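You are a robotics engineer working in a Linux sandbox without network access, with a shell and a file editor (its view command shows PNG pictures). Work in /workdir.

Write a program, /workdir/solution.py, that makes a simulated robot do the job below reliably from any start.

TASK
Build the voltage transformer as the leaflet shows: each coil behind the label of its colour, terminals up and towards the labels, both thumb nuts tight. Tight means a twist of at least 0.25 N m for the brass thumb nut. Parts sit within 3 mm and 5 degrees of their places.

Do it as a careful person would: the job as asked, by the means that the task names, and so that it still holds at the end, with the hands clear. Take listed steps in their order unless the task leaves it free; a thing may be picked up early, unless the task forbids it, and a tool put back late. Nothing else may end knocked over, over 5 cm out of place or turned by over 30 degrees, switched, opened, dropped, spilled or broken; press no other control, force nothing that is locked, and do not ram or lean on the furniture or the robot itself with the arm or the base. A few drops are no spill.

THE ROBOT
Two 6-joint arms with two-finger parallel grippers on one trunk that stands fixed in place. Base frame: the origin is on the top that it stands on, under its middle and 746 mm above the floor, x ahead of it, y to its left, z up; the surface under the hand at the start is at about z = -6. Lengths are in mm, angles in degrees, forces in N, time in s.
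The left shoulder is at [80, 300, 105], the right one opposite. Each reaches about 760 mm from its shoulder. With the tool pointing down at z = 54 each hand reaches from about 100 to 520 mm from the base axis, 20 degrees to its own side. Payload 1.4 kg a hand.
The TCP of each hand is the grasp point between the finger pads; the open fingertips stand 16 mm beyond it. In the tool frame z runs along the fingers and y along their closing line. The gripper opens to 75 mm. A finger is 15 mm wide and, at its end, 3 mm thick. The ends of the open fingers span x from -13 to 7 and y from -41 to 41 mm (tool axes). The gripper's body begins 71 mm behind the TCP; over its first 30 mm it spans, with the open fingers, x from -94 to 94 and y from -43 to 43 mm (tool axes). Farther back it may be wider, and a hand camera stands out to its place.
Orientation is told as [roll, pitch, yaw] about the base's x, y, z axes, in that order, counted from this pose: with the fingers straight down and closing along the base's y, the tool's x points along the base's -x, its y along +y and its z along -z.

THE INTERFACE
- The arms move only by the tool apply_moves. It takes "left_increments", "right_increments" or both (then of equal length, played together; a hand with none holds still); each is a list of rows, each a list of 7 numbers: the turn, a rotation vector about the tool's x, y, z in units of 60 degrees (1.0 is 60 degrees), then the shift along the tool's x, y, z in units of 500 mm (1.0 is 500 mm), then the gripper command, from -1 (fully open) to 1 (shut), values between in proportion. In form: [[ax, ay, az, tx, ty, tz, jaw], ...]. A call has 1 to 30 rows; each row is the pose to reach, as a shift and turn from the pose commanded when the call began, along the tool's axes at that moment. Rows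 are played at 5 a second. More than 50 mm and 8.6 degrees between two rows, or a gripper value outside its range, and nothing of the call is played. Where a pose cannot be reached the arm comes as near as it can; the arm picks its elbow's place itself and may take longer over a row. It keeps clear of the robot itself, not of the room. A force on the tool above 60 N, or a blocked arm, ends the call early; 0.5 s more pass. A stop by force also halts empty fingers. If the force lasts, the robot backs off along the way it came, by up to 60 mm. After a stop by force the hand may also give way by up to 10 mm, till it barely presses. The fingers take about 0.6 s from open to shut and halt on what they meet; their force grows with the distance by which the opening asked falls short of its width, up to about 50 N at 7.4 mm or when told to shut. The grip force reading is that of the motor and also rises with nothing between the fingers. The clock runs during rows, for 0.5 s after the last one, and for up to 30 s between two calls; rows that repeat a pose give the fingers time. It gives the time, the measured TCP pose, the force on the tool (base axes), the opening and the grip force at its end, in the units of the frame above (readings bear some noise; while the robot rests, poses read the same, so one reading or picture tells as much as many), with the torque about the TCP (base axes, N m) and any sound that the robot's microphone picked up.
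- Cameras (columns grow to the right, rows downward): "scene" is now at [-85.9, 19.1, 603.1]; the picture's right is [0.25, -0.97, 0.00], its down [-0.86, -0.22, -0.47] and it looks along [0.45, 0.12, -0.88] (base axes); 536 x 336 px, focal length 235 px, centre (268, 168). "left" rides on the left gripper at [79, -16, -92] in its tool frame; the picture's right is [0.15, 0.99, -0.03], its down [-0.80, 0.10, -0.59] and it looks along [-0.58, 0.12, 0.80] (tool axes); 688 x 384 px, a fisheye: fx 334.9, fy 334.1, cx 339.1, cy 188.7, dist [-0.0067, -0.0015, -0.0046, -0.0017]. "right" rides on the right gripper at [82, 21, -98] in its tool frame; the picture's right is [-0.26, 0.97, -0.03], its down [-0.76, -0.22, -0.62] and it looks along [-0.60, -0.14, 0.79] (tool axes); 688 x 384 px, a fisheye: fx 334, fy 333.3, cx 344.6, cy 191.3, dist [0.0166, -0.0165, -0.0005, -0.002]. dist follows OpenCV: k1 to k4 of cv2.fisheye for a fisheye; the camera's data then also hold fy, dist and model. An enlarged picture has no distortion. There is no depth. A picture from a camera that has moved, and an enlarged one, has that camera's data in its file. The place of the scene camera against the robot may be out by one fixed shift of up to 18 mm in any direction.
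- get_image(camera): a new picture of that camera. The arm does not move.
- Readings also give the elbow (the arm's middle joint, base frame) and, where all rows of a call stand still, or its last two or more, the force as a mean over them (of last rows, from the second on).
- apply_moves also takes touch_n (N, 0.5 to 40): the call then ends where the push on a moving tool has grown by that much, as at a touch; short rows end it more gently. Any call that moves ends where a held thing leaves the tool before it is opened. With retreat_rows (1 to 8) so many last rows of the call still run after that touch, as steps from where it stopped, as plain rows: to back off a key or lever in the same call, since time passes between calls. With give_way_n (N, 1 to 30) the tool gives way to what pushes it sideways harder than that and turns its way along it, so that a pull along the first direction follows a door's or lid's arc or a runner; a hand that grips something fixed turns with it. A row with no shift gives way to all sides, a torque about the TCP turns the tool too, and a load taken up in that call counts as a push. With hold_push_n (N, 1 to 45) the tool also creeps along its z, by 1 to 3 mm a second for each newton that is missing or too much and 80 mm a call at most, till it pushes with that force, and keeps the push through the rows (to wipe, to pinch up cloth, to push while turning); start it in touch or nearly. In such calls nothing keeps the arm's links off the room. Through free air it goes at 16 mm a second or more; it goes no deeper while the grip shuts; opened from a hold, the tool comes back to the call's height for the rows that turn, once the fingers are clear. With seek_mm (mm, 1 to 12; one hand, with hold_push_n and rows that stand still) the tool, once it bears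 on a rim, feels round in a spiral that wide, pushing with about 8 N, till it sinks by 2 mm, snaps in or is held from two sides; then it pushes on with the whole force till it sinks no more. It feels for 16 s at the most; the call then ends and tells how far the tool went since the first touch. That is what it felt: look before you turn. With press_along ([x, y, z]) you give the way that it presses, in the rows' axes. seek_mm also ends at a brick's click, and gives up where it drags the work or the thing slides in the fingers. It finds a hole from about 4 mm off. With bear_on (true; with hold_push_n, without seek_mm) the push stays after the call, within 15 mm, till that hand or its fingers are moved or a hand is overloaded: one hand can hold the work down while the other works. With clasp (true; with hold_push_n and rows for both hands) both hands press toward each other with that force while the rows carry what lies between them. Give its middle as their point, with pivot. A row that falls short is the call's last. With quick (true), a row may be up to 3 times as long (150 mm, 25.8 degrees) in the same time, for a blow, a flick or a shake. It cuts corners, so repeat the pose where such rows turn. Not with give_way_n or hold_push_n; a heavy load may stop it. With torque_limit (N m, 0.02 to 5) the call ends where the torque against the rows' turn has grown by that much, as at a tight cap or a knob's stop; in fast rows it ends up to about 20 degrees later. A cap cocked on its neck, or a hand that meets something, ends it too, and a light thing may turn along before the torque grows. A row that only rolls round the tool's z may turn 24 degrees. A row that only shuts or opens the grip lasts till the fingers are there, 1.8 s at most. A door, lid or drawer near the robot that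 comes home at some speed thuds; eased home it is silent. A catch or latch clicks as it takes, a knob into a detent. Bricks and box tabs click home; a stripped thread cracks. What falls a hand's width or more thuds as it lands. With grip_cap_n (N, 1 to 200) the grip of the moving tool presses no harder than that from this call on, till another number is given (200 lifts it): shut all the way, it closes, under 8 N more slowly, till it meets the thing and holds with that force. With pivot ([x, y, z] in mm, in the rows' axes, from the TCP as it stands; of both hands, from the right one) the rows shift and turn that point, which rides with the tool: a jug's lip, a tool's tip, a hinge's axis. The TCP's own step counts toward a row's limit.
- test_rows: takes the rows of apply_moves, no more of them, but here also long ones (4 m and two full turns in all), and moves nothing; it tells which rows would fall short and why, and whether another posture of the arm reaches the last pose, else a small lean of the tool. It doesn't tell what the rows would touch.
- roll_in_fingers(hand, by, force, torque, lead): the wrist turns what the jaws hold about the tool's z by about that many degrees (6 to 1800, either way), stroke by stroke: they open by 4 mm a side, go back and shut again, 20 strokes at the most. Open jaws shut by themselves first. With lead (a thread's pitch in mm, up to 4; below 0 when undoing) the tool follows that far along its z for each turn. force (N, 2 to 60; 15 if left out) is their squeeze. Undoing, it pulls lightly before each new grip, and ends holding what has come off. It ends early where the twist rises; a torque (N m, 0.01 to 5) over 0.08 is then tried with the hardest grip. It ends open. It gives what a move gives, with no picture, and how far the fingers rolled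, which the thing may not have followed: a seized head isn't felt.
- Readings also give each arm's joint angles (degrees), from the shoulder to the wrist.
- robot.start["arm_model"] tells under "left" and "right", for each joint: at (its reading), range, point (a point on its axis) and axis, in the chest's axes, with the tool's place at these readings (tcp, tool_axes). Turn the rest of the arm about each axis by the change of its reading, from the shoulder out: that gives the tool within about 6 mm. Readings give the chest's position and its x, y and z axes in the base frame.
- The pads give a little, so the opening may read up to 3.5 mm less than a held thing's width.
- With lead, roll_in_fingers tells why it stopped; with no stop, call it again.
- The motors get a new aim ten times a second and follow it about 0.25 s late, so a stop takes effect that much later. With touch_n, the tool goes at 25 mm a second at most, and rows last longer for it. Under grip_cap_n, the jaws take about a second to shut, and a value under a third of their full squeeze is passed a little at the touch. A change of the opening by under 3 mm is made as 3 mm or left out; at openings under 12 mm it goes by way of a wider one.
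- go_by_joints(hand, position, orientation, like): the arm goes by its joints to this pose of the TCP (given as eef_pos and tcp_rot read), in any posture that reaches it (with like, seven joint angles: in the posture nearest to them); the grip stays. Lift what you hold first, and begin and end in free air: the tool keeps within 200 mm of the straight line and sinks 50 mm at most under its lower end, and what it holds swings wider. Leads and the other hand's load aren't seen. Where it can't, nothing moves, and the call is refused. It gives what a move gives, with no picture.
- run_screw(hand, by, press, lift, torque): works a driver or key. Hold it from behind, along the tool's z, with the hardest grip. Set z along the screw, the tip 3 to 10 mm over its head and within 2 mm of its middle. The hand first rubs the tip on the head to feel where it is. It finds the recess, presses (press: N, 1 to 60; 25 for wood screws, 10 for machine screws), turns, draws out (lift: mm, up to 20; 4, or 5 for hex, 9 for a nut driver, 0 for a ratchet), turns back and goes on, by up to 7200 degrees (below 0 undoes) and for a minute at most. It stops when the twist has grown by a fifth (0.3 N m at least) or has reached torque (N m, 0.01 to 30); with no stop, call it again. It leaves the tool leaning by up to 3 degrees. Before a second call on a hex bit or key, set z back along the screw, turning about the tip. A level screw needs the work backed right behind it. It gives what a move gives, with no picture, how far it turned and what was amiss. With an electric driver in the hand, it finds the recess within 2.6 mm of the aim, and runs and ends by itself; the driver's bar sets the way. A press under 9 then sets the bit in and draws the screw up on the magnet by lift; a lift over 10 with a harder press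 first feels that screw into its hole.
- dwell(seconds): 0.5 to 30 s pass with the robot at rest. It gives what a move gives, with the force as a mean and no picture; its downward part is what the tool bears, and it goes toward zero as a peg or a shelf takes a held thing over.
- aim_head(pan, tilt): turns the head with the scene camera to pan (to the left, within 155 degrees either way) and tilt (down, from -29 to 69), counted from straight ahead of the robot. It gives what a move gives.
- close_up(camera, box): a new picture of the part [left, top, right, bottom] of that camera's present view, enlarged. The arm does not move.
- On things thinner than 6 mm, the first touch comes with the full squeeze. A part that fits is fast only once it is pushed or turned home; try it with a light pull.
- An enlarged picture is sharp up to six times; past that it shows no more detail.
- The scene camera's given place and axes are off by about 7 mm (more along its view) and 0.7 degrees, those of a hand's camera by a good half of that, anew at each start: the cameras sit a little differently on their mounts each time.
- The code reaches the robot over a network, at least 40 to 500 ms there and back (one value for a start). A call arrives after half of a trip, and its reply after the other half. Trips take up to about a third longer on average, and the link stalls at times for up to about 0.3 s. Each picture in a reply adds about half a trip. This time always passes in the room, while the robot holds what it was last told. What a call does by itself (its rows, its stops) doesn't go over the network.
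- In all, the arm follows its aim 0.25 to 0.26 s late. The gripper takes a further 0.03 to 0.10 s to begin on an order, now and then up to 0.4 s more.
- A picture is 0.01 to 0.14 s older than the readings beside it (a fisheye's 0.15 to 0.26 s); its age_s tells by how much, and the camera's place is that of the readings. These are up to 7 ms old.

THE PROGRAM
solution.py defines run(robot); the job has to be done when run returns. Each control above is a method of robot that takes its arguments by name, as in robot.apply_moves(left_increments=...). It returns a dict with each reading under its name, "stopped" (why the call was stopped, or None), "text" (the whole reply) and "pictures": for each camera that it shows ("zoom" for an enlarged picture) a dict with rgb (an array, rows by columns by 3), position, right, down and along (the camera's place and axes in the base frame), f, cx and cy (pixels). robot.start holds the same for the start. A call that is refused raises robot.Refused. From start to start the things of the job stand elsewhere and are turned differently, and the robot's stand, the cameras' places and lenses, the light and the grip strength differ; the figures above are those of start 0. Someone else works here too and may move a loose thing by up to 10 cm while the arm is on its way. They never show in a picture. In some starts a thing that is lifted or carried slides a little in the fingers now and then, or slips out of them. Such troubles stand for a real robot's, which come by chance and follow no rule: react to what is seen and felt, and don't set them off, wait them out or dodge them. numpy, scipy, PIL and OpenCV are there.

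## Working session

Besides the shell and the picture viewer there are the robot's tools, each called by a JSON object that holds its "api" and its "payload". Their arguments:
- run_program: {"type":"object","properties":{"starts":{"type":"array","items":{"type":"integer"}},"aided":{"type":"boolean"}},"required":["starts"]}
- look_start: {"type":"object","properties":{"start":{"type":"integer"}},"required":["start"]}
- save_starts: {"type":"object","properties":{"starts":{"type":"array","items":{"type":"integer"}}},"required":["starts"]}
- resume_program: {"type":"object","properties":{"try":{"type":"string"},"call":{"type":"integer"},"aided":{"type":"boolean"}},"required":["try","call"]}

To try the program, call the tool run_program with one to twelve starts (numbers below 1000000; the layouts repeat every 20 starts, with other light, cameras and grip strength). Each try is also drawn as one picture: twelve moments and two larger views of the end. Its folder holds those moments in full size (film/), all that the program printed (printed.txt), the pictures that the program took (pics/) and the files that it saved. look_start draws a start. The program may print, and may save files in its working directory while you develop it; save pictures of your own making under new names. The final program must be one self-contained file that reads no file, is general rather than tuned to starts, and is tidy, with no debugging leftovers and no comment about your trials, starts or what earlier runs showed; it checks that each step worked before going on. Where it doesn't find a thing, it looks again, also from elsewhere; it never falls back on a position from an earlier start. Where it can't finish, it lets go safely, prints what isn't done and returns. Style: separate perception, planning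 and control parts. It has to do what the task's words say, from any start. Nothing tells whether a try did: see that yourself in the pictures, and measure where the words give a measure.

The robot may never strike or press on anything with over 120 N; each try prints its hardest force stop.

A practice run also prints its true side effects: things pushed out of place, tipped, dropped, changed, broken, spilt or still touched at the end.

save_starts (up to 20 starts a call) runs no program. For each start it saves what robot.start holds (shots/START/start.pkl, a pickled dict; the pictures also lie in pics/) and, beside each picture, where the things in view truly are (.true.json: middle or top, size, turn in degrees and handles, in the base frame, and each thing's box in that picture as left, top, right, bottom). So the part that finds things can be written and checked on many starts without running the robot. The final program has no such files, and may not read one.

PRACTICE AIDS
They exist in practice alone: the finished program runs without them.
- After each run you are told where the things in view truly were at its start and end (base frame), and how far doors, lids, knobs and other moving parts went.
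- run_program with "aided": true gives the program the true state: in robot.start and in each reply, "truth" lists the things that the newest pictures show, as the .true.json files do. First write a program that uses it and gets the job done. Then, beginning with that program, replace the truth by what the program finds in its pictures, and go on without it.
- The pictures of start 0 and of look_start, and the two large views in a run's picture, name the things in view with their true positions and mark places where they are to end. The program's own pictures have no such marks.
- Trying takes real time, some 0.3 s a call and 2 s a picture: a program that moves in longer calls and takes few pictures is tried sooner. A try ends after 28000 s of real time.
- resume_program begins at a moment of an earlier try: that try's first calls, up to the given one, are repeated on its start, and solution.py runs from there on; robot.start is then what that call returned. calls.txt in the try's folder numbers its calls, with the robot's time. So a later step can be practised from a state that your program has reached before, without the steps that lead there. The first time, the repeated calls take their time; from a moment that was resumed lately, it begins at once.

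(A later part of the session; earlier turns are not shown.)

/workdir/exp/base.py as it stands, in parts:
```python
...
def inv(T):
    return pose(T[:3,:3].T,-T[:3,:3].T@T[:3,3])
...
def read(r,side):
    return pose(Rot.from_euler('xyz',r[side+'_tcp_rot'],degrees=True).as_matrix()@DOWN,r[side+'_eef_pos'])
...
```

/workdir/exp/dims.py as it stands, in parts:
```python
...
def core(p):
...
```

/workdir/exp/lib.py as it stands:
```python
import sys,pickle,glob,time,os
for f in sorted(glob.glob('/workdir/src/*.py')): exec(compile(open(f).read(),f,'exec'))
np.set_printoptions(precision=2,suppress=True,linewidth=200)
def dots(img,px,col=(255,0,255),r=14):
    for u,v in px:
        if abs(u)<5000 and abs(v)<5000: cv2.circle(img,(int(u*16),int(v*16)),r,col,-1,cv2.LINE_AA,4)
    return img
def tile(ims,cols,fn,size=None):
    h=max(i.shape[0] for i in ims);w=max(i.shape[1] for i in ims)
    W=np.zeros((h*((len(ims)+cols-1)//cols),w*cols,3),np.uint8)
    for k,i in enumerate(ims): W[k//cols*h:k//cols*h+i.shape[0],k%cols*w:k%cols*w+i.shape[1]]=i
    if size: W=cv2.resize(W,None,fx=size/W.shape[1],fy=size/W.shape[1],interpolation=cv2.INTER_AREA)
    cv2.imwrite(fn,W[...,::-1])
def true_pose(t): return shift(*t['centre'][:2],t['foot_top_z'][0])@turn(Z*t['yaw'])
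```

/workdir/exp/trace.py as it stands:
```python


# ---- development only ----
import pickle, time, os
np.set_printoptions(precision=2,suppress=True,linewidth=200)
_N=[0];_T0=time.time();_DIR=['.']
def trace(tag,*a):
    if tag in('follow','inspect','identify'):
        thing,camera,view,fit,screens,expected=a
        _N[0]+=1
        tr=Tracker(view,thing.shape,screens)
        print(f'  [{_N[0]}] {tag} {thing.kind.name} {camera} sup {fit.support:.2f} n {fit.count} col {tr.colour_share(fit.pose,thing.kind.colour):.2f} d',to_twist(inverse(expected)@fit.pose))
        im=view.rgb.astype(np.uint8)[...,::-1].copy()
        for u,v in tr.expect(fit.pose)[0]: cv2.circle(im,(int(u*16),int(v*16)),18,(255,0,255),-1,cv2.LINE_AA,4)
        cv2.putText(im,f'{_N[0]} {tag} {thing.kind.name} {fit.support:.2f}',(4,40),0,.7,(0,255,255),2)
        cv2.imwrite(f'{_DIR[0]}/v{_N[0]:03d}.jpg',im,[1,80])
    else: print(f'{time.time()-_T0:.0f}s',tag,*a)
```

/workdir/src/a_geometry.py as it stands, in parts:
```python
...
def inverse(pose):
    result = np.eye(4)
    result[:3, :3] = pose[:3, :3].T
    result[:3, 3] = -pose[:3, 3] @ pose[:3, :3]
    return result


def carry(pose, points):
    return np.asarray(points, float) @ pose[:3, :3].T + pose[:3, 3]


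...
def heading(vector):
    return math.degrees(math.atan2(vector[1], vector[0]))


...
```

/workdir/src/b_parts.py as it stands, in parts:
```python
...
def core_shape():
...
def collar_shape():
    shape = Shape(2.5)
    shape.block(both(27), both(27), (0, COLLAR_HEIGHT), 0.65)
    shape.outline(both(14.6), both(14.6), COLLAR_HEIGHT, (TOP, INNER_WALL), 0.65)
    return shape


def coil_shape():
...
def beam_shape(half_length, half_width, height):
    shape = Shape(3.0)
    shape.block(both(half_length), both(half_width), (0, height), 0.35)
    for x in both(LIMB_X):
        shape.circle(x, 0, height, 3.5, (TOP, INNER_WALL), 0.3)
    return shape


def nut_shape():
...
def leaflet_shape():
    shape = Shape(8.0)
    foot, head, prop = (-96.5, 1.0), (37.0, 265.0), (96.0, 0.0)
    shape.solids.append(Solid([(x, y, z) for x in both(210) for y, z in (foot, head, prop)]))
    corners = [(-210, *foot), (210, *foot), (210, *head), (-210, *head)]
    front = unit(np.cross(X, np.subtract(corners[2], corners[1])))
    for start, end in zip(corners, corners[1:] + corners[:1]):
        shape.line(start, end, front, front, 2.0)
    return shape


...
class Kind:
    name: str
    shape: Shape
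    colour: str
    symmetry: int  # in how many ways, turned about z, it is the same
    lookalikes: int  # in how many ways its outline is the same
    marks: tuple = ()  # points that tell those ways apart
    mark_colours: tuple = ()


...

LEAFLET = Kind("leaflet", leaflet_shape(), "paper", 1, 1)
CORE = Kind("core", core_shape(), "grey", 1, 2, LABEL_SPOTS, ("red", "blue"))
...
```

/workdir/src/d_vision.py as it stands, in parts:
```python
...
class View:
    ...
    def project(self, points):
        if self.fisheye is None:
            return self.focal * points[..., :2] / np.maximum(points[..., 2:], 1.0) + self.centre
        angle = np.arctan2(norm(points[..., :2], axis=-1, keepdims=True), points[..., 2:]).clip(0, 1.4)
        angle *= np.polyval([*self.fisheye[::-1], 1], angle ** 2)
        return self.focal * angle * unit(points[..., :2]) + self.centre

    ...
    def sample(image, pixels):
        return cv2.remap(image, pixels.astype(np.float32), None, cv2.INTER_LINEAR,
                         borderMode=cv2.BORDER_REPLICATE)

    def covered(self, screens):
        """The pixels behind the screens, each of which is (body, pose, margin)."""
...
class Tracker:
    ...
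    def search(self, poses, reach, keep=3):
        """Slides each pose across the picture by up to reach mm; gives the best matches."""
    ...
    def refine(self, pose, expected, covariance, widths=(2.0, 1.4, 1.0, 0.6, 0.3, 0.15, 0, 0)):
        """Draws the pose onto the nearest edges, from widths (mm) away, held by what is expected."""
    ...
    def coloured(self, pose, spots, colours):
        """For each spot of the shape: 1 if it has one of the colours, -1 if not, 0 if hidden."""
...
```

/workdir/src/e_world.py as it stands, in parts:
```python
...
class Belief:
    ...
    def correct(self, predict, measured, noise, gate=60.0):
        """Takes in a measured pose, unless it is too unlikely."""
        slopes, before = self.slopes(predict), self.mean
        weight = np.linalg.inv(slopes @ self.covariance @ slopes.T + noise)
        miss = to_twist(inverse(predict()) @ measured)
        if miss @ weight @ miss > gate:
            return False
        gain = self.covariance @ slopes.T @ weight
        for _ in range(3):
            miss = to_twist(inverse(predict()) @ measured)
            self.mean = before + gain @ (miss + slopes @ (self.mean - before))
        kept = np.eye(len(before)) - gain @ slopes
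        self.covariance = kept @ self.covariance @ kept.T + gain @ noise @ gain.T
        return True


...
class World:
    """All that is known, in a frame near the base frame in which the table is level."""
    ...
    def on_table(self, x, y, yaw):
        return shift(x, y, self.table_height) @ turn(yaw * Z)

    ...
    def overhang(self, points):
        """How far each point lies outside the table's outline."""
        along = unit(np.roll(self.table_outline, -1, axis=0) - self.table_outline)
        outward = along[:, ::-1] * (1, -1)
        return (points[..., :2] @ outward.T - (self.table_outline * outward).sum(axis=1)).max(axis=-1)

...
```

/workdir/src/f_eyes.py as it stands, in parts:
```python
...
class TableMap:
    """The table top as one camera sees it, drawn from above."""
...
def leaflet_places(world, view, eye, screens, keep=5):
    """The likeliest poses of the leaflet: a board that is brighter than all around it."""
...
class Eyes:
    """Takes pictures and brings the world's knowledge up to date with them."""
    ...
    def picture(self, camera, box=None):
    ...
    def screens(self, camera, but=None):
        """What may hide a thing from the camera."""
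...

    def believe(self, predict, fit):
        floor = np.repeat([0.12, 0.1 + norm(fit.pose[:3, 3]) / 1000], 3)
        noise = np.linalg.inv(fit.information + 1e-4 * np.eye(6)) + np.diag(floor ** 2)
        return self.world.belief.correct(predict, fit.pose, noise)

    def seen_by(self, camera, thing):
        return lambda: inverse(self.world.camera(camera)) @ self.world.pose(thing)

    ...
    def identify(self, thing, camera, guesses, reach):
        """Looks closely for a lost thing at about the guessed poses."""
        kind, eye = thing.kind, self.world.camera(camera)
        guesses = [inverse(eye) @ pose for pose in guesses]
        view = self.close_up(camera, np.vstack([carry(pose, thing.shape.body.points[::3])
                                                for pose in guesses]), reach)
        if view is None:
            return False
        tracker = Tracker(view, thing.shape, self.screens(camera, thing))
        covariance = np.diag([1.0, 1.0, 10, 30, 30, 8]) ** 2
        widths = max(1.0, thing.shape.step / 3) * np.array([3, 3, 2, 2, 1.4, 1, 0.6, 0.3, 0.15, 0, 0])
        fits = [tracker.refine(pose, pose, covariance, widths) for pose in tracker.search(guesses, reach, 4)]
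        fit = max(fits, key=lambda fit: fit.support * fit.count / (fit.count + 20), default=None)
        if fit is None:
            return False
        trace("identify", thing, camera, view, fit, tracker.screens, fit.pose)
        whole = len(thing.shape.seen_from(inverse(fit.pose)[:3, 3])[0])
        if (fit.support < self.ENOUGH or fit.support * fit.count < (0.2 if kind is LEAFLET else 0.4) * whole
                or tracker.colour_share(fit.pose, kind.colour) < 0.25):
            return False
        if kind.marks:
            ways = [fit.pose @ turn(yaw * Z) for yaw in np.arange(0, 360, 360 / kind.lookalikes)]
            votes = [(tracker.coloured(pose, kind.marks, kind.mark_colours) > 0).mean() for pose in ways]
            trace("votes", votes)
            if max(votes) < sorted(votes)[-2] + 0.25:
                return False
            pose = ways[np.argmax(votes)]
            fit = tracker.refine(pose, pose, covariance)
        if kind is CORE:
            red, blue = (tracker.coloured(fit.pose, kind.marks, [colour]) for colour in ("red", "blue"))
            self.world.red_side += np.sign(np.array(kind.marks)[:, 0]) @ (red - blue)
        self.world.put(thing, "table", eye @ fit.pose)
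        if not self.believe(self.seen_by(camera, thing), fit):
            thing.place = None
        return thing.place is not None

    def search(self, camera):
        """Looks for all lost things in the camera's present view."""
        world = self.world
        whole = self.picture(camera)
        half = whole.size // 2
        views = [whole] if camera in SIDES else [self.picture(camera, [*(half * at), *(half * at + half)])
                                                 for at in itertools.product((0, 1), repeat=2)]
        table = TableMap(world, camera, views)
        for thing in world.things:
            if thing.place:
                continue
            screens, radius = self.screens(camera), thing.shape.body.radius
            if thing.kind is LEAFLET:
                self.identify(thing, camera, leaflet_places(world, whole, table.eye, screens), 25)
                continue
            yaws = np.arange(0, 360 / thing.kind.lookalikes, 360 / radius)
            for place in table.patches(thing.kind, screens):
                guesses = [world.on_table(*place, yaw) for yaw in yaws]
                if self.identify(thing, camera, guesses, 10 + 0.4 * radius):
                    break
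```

```bash
cd /workdir && grep "leaflet\|yoke\|core \|==" /tmp/o.txt | cut -c1-58; cat > exp/sheet.py <<'EOF'
import sys,cv2,numpy as np
d=sys.argv[1];cols=int(sys.argv[2]);w=int(sys.argv[3])
ims=[cv2.imread(f'{d}/v{int(n):03d}.jpg' if n.isdigit() else f'{d}/{n}') for n in sys.argv[4:]]
ims=[cv2.resize(i,(w,round(i.shape[0]*w/i.shape[1])),interpolation=cv2.INTER_AREA) for i in ims]
h=max(i.shape[0] for i in ims);W=np.zeros((h*((len(ims)+cols-1)//cols),w*cols,3),np.uint8)
for k,i in enumerate(ims): W[k//cols*h:k//cols*h+i.shape[0],k%cols*w:k%cols*w+w]=i
cv2.imwrite('/tmp/m.png',W)
EOF
python3 exp/sheet.py /tmp/v 3 480 1 12 13 21 23 8
```

```text
  [1] identify leaflet scene sup 0.90 n 167 col 0.91 d [0.
  [2] identify core scene sup 0.78 n 736 col 0.88 d [0. 0.
  [11] identify yoke scene sup 0.99 n 188 col 0.52 d [0. 0
== 008_start0 3.3s -24.0 flet(2,5,0) core(0,6,-0) coil(1,5
  [12] identify leaflet scene sup 1.00 n 180 col 0.95 d [0
  [13] identify core scene sup 0.59 n 694 col 0.75 d [0. 0
  [14] identify core scene sup 0.22 n 779 col 0.12 d [0. 0
  [21] identify yoke scene sup 0.98 n 188 col 0.72 d [0. 0
  [22] identify yoke scene sup 0.37 n 188 col 0.35 d [0. 0
  [23] identify yoke scene sup 0.70 n 183 col 0.82 d [0. 0
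== 008_start10 3.8s -48.0 flet(-14,1,2) MISSING core MISSI
  [24] identify leaflet scene sup 1.00 n 54 col 0.92 d [0.
  [25] identify core scene sup 0.78 n 697 col 0.67 d [0. 0
  [35] identify yoke scene sup 0.35 n 103 col 0.77 d [0. 0
  [36] identify yoke scene sup 0.61 n 158 col 0.77 d [0. 0
== 008_start12 3.3s -48.0 flet(-9,15,0) core(-15,17,0) coi
  [37] identify leaflet scene sup 0.97 n 62 col 0.93 d [0.
  [38] identify core scene sup 0.68 n 696 col 0.79 d [0. 0
  [48] identify yoke scene sup 1.00 n 151 col 0.81 d [0. 0
== 008_start16 3.2s -48.0 flet(-2,-12,-1) core(-6,-12,-1) 
  [49] identify leaflet scene sup 0.96 n 180 col 0.94 d [0
  [50] identify core scene sup 0.75 n 735 col 0.93 d [0. 0
  [57] identify yoke scene sup 0.92 n 188 col 0.57 d [0. 0
== 008_start31 3.0s -20.0 flet(13,-2,-1) core(8,-6,1) coil
  [58] identify leaflet scene sup 1.00 n 180 col 0.92 d [0
  [59] identify core scene sup 0.74 n 738 col 0.81 d [0. 0
  [60] identify core scene sup 0.21 n 743 col 0.13 d [0. 0
  [61] identify core scene sup 0.34 n 556 col 0.44 d [0. 0
  [76] identify yoke scene sup 0.99 n 188 col 0.71 d [0. 0
== 008_start5 4.6s -48.0 flet(-12,17,1) MISSING core MISSI
  [77] identify leaflet scene sup 1.00 n 90 col 0.94 d [0.
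  [78] identify core scene sup 0.72 n 724 col 0.87 d [0. 0
  [87] identify yoke scene sup 0.97 n 188 col 0.56 d [0. 0
== 008_start6 3.3s -48.0 flet(-0,-4,-0) core(-5,-6,0) coil
  [88] identify leaflet scene sup 1.00 n 96 col 0.93 d [0.
  [89] identify core scene sup 0.78 n 751 col 0.92 d [0. 0
  [90] identify core scene sup 0.47 n 131 col 0.51 d [0. 0
  [98] identify yoke scene sup 0.89 n 160 col 0.59 d [0. 0
== 008_start7 3.6s 0 flet(4,1,1) MISSING core coil(3,1,0) 
  [99] identify leaflet scene sup 0.94 n 180 col 0.95 d [0
  [100] identify core scene sup 0.78 n 766 col 0.82 d [0. 
  [108] identify yoke scene sup 0.97 n 188 col 0.66 d [0. 
== 008_start9 3.2s -48.0 flet(4,9,-0) core(1,10,-1) coil(4
```

View /tmp/m.png

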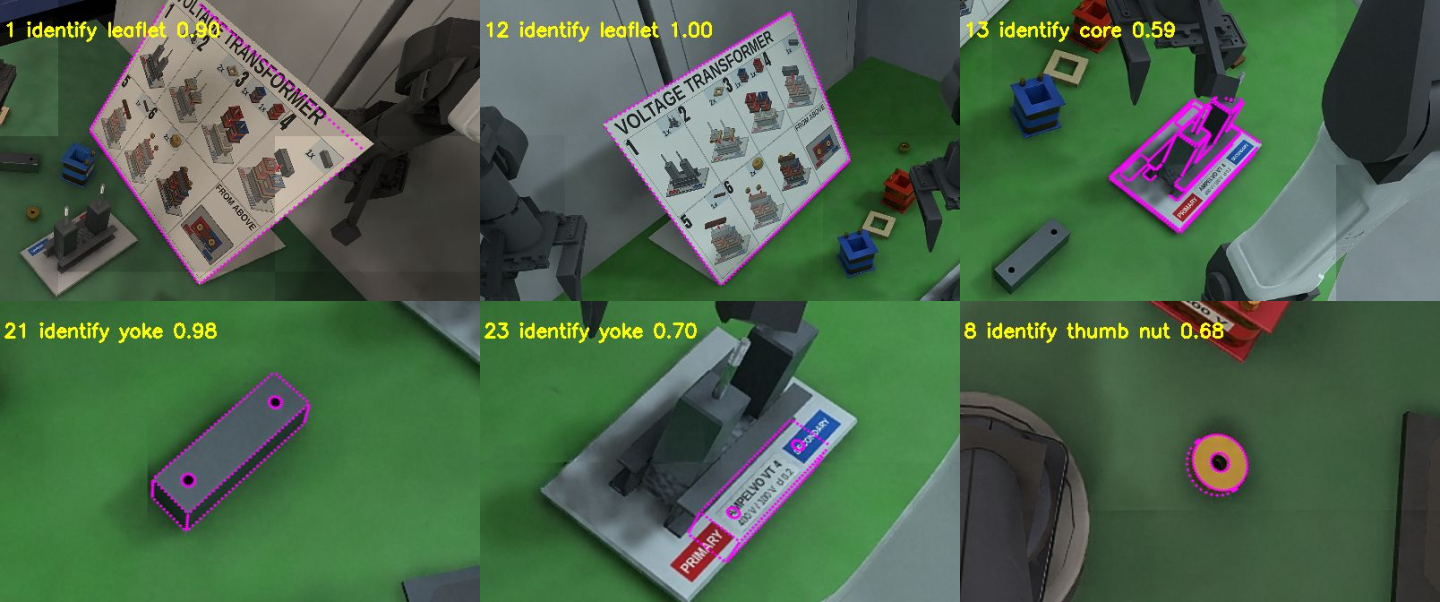

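```bash
cd /workdir && cat > exp/ed.py <<'EOF'
def sub(name,old,new,count=1):
    import glob
    p=glob.glob(f'/workdir/src/{name}*.py')[0];s=open(p).read()
    assert s.count(old)>=1 and (count==0 or s.count(old)==count),(name,s.count(old),old[:80])
    open(p,'w').write(s.replace(old,new))
def between(name,start,end,new):
    import glob
    p=glob.glob(f'/workdir/src/{name}*.py')[0];s=open(p).read()
    assert s.count(start)==1,(name,s.count(start),start)
    a=s.index(start);b=len(s) if end is None else s.index(end,a+len(start))
    open(p,'w').write(s[:a]+new+s[b:])
EOF
python3 - <<'EOF'
exec(open('/workdir/exp/ed.py').read())
sub('b_','''    symmetry: int''','''    clarity: float  # the least share of its edges that shows in a picture
    symmetry: int''')
between('b_','LEAFLET = Kind(',None,'''LEAFLET = Kind("leaflet", leaflet_shape(), "paper", 0.75, 1, 1)
CORE = Kind("core", core_shape(), "grey", 0.55, 1, 2, LABEL_SPOTS, ("red", "blue"))
COLLAR = Kind("collar", collar_shape(), "buff", 0.7, 4, 4)
RED_COIL = Kind("red coil", coil_shape(), "red", 0.62, 1, 4, TERMINAL_SPOTS, ("brass",))
BLUE_COIL = Kind("blue coil", coil_shape(), "blue", 0.62, 1, 4, TERMINAL_SPOTS, ("brass", "buff"))
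YOKE = Kind("yoke", beam_shape(49, 14, YOKE_HEIGHT), "grey", 0.78, 2, 2)
BAR = Kind("clamp bar", beam_shape(56, 13, BAR_HEIGHT), "brown", 0.72, 2, 2)
NUT = Kind("thumb nut", nut_shape(), "brass", 0.55, 24, 24)
''')
between('f_','    def believe(','    def seen_by','''    def believe(self, predict, fit, roughness=1.0):
        floor = roughness * np.repeat([0.15, 0.1 + norm(fit.pose[:3, 3]) / 800], 3)
        noise = 2 * np.linalg.inv(fit.information + 1e-4 * np.eye(6)) + np.diag(floor ** 2)
        return self.world.belief.correct(predict, fit.pose, noise)

''')
sub('f_','''        covariance = np.diag([1.0, 1.0, 10, 30, 30, 8]) ** 2
''','''        covariance = np.diag([1.0, 1.0, 10, 30, 30, 15]) ** 2
''')
sub('f_','''        fits = [tracker.refine(pose, pose, covariance, widths) for pose in tracker.search(guesses, reach, 4)]
''','''        fits = []
        for pose in tracker.search(guesses, reach, 4):
            pose[:3, 3] *= (self.world.table_height - eye[2, 3]) / (eye[2, :3] @ pose[:3, 3])
            fits.append(tracker.refine(pose, pose, covariance, widths))
''')
sub('f_','if (fit.support < self.ENOUGH or fit.support * fit.count','if (fit.support < kind.clarity or fit.support * fit.count')
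sub('f_','if not self.believe(self.seen_by(camera, thing), fit):','if not self.believe(self.seen_by(camera, thing), fit, 12 if kind is LEAFLET else 1):')
sub('f_','''            if thing.place:
                continue''','''            if thing.place or (thing.kind is YOKE and not world.core.place):
                continue''')
sub('e_','''        if miss @ weight @ miss > gate:
''','''        trace("miss", miss, miss @ weight @ miss)
        if miss @ weight @ miss > gate:
''')
EOF
sed -i "s/^    else: print(f'{time/    elif tag=='miss': print('      miss',a[0],'chi %.0f'%a[1])\n    elif tag=='votes': print('      votes',np.array(a[0]))\n&/" exp/trace.py
cat >> exp/offline_search.py <<'EOF'
    if w.things[0].place:
        P=w.pose(w.things[0]);w.things[0].place=None;print('AGAIN');e.identify(w.things[0],'scene',[P],25)
EOF
python3 exp/offline_search.py runs/008_start* > /tmp/o.txt 2>&1; grep  "==\|Error" /tmp/o.txt; grep -A2 AGAIN /tmp/o.txt | grep miss; grep -o "chi.*" /tmp/o.txt | cut -c5- | sort -n | tr '\n' ' '; grep votes /tmp/o.txt | tr -s ' \n' ' '
```

```text
== 008_start0 3.2s -24.0 flet(0,8,0) core(-0,7,-0) coil(1,7,-0) coil(1,7,0) llar(-1,8,-0) MISSING collar  nut(0,7,-6)  nut(-0,7,-3)  bar(0,7,0) yoke(-0,7,-0)
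== 008_start10 3.2s -34.0 flet(-23,-4,1) core(-12,-4,-0) coil(-11,-5,0) coil(-12,-5,1) llar(-11,-5,1) llar(-13,-4,1)  nut(-12,-5,7)  nut(-11,-5,1) MISSING clamp bar yoke(-12,-5,-0)
== 008_start12 3.4s -48.0 flet(60,790,179) core(-14,17,0) coil(-13,15,1) coil(-9,15,1) llar(-12,17,0) llar(-12,14,1)  nut(-15,13,0)  nut(-13,17,2)  bar(-12,15,1) MISSING yoke
== 008_start16 3.6s -48.0 flet(-6,-14,-0) core(-7,-12,-1) coil(-5,-15,-1) coil(-7,-9,-1) llar(-10,-12,-1) llar(-10,-10,-1)  nut(-2,-18,2)  nut(-9,-6,-6)  bar(-9,-13,-1) yoke(-7,-6,-1)
== 008_start31 3.2s -20.0 flet(9,-7,-3) core(9,-9,1) coil(7,-7,0) coil(10,-7,0) llar(4,-6,1) llar(10,-9,0)  nut(6,-7,5)  nut(11,-7,0) MISSING clamp bar yoke(7,-6,1)
== 008_start5 3.4s -48.0 flet(-17,-0,0) core(-19,1,0) coil(-14,-0,1) coil(-19,0,-0) llar(-18,0,-0) llar(-18,0,-0)  nut(-19,-0,2) MISSING thumb nut  bar(-16,-0,0) yoke(-18,0,-0)
== 008_start6 3.6s -48.0 flet(0,-4,-0) core(-5,-6,0) coil(-5,-5,1) coil(-4,-5,0) llar(-5,-5,-0) llar(-6,-6,1)  nut(-6,-5,-4) MISSING thumb nut  bar(-3,-6,0) yoke(-5,-4,0)
== 008_start7 3.7s 0 flet(1,1,0) MISSING core coil(3,1,0) coil(3,1,0) llar(2,0,-0) llar(2,-0,0)  nut(2,-0,7) MISSING thumb nut  bar(2,0,0) MISSING yoke
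== 008_start9 3.5s -48.0 flet(4,5,-1) core(-0,8,-1) coil(3,11,-1) coil(-1,7,0) llar(2,6,-1) MISSING collar  nut(2,4,7)  nut(5,10,-5)  bar(1,3,-1) yoke(-0,10,-1)
      miss [-2.35  0.2   0.   -0.    0.   -1.64] chi 2
      miss [-2.51 -0.31 -0.01  0.    0.   -1.94] chi 2
      miss [ 0.06  0.06 -0.   -0.   -0.   -2.54] chi 0
      miss [-0.27  0.15  0.    0.   -0.    9.61] chi 0
      miss [-1.31  0.12  0.    0.    0.   -1.83] chi 0
      miss [-2.69 -0.45 -0.01 -0.   -0.   -2.57] chi 2
      miss [-0.13 -0.43 -0.   -0.   -0.   -2.67] chi 0
      miss [-0.28 -0.36 -0.   -0.    0.    2.76] chi 0
      miss [-2.56 -0.37 -0.01  0.    0.   -2.72] chi 2
0 0 0 0 0 0 0 0 0 0 0 0 0 0 0 0 0 0 0 0 0 0 0 0 0 0 0 1 1 1 1 1 1 1 1 1 1 1 1 1 1 1 1 1 1 1 1 1 1 1 1 1 2 2 2 2 2 2 2 2 2 2 2 2 2 2 2 2 2 2 2 2 2 3 3 3 3 3 3 3 3 3 4 5 5 7 13 15 16  votes [0.5 0. ] votes [0. 0. 1. 0.] votes [1. 0. 0. 0.] votes [0. 0.71] votes [0. 0.88 0. 0. ] votes [0. 1. 0. 0.] votes [0. 1.] votes [0. 0. 1. 0.] votes [0. 1. 0. 0.] votes [0. 1.] votes [0. 0. 0. 1.] votes [0. 0. 1. 0.] votes [0.42 0. ] votes [1. 0. 0. 0.] votes [0. 0. 1. 0.] votes [0. 1.] votes [0. 0. 0.75 0. ] votes [0. 0. 0. 1.] votes [1. 0.] votes [0. 0. 1. 0.] votes [0. 0. 0. 1.] votes [0.21 0. ] votes [0. 0. 1. 0.] votes [0. 0. 0. 1.] votes [0. 1.] votes [1. 0. 0. 0.] votes [0. 0. 0. 1.] 
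```

```bash
cd /workdir && python3 - <<'EOF'
exec(open('/workdir/exp/ed.py').read())
sub('b_','(-96.5, 1.0), (37.0, 265.0)','(-96.5, 2.0), (47.0, 262.0)')
sub('f_','votes = [(tracker.coloured(pose, kind.marks, kind.mark_colours) > 0).mean() for pose in ways]','votes = [tracker.coloured(pose, kind.marks, kind.mark_colours).mean() for pose in ways]')
sub('f_','sorted(votes)[-2] + 0.25','sorted(votes)[-2] + 0.5')
EOF
python3 exp/offline_search.py runs/008_start{12,16,7} > /tmp/o.txt 2>&1; grep  "==\|Error\|leaflet\|votes" /tmp/o.txt | cut -c1-170;  python3 exp/sheet.py /tmp/v 3 480 $(grep leaflet /tmp/o.txt | sed 's/ *\[\([0-9]*\)\].*/\1/' | sed -n '1p;3p;5p')
```

```text
  [1] identify leaflet scene sup 1.00 n 57 col 0.92 d [0. 0. 0. 0. 0. 0.]
      votes [-0.5  1. ]
      votes [-1. -1.  1. -1.]
      votes [-1.  1. -1. -1.]
== 008_start12 3.4s -48.0 flet(-15,21,-0) core(-15,17,0) coil(-14,15,1) coil(-9,15,1) llar(-13,17,0) llar(-13,14,1)  nut(-15,13,0)  nut(-13,17,2)  bar(-12,15,1) MISSING y
  [14] identify leaflet scene sup 1.00 n 61 col 0.92 d [0. 0. 0. 0. 0. 0.]
  [15] identify leaflet scene sup 1.00 n 67 col 0.94 d [0. 0. 0. 0. 0. 0.]
      votes [-0.33  1.  ]
      votes [-1. -1. -1.  1.]
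      votes [-1. -1.  1. -1.]
== 008_start16 3.5s -48.0 flet(-7,-15,-0) core(-7,-12,-1) coil(-5,-15,-1) coil(-7,-9,-1) llar(-10,-12,-1) llar(-10,-10,-1)  nut(-2,-17,2)  nut(-9,-6,-6)  bar(-9,-13,-1) y
  [28] identify leaflet scene sup 0.98 n 62 col 0.93 d [0. 0. 0. 0. 0. 0.]
  [29] identify leaflet scene sup 1.00 n 98 col 0.93 d [0. 0. 0. 0. 0. 0.]
      votes [ 0. -1.]
      votes [-1.   -0.75  1.   -1.  ]
      votes [-1. -1. -1.  1.]
== 008_start7 3.4s -12.0 flet(1,2,0) core(3,1,0) coil(4,2,0) coil(5,2,0) llar(4,2,-0) llar(3,1,0)  nut(3,1,7) MISSING thumb nut  bar(3,2,0) yoke(5,2,0)
  [39] identify leaflet scene sup 1.00 n 97 col 0.93 d [0. 0. 0. 0. 0. 0.]
```

View /tmp/m.png

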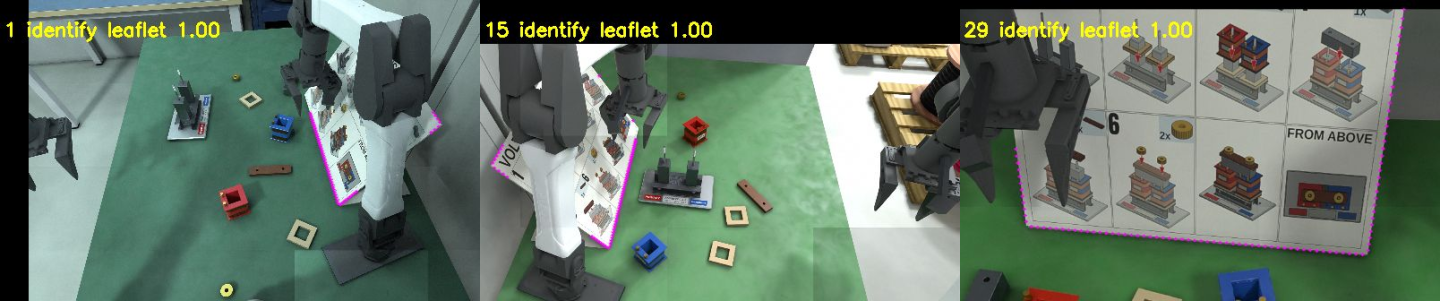

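```bash
cd /workdir && python3 - <<'EOF'
exec(open('/workdir/exp/ed.py').read())
between('f_','def leaflet_places','class Eyes','''def leaflet_places(world, view, eye, screens, keep=3):
    """The likeliest poses of the leaflet: a printed board that is lighter than all around it."""
    shade = np.log(view.smooth.min(axis=2) + 20)
    light = cv2.morphologyEx(shade, cv2.MORPH_CLOSE, np.ones((7, 7)))
    layers = np.dstack([light, cv2.blur(light - shade, (21, 21))])
    layers[view.covered(screens) > 0] = np.nan
    layers = np.pad(layers, ((1, 1), (1, 1), (0, 0)), constant_values=np.nan)
    edges = LEAFLET.shape.edges[::4]
    inward = np.cross(edges[:, 6:9], edges[:, 3:6])
    spots = np.mgrid[0:1000:16, -800:800:16, 0:1].reshape(3, -1).T
    spots = spots[world.overhang(spots) < 60]
    found = []
    for yaw in range(0, 360, 4):
        pose = inverse(eye) @ world.on_table(0, 0, yaw)
        outer, inner, middle = (view.sample(layers, 1 + view.project(
            carry(pose, edges[:, :3] + depth * inward) + (spots @ eye[:3, :3])[:, None]).clip(-1, view.size))
            for depth in (-18, 18, 80))
        merit = (np.nansum(np.clip((inner - outer)[..., 0] - 0.1, -0.3, 0.4), axis=1)
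                 + np.nansum(np.clip(10 * middle[..., 1] - 0.4, -0.3, 0.1), axis=1))
        found.append((merit.max(), world.on_table(*spots[merit.argmax(), :2], yaw)))
    return [pose for _, pose in sorted(found, key=lambda item: -item[0])[:keep]]


''')
EOF
cat > exp/offline_leaflet.py <<'EOF'
exec(open('/workdir/exp/lib.py').read())
def trace(*a):
    global last
    if a[0]=='identify': last=a[4]
class Fake:
    def __init__(s,start): s.start=start
    def get_image(s,camera): return s.start
    def close_up(s,camera,box): return {'pictures':{'zoom':s.start['pictures']['scene']}}
for s in sys.argv[1:]:
    rb=Fake(pickle.load(open(f'shots/{s}/start.pkl','rb')));w=World(rb.start);e=Eyes(rb,w);t=time.time()
    v=e.picture('scene');tm=TableMap(w,'scene',[v]);th=w.things[0];g=leaflet_places(w,v,tm.eye,e.screens('scene'))
    ok=e.identify(th,'scene',g,25)
    import json;tt=json.load(open(f'shots/{s}/pics/000_scene.true.json'))['things'][-1]
    P=w.pose(th) if ok else g[0]
    print(s,'%s(%.0f,%.0f,%.0f) %.2f %d'%(ok,*(P[:2,3]-tt['centre'][:2]),(heading(P[:3,0])-tt['yaw']+180)%360-180,last.support,last.count),end=' | ')
EOF
python3 exp/offline_leaflet.py $(ls shots | sort -n | head -19) > /tmp/o1.txt 2>&1 & python3 exp/offline_leaflet.py $(ls shots | sort -n | tail -19); wait; cat /tmp/o1.txt
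```

```text
20 True(9,16,-0) 1.00 173 | 21 True(-7,3,-1) 0.96 141 | 22 True(-15,3,0) 0.99 169 | 23 True(-6,8,1) 1.00 182 | 24 True(-15,-11,-1) 0.97 182 | 25 True(-9,-9,1) 1.00 182 | 26 True(-21,10,0) 1.00 87 | 27 True(-9,8,1) 1.00 96 | 28 True(8,10,1) 1.00 182 | 29 True(-15,12,1) 1.00 182 | 30 True(-1,2,0) 1.00 182 | 31 True(3,-6,-1) 1.00 182 | 32 True(-11,1,-0) 1.00 66 | 33 True(-1,-5,-1) 1.00 158 | 34 True(-11,-17,-1) 1.00 118 | 36 True(-8,32,1) 0.95 79 | 38 True(10,12,0) 1.00 73 | 39 True(-1,16,-1) 0.96 112 | 52 True(6,-14,-1) 1.00 54 | 0 True(-1,10,1) 0.96 166 | 1 True(-12,17,0) 0.94 100 | 2 True(-1,12,1) 1.00 182 | 3 True(0,9,0) 1.00 182 | 4 True(-17,-0,-2) 0.97 182 | 5 True(-26,-2,1) 1.00 182 | 6 True(-7,-2,-0) 1.00 90 | 7 True(-3,2,0) 1.00 96 | 8 True(3,-4,1) 1.00 182 | 9 True(-10,2,-0) 1.00 182 | 10 True(-22,-3,1) 1.00 182 | 11 True(-9,12,-0) 1.00 125 | 12 True(-18,32,-0) 1.00 58 | 13 True(18,0,0) 0.97 116 | 14 True(-19,1,1) 1.00 126 | 15 True(-7,21,1) 0.95 182 | 16 True(-9,-14,-0) 1.00 67 | 18 True(-6,-10,0) 1.00 118 | 19 True(-29,-5,-2) 0.97 152 | 
```

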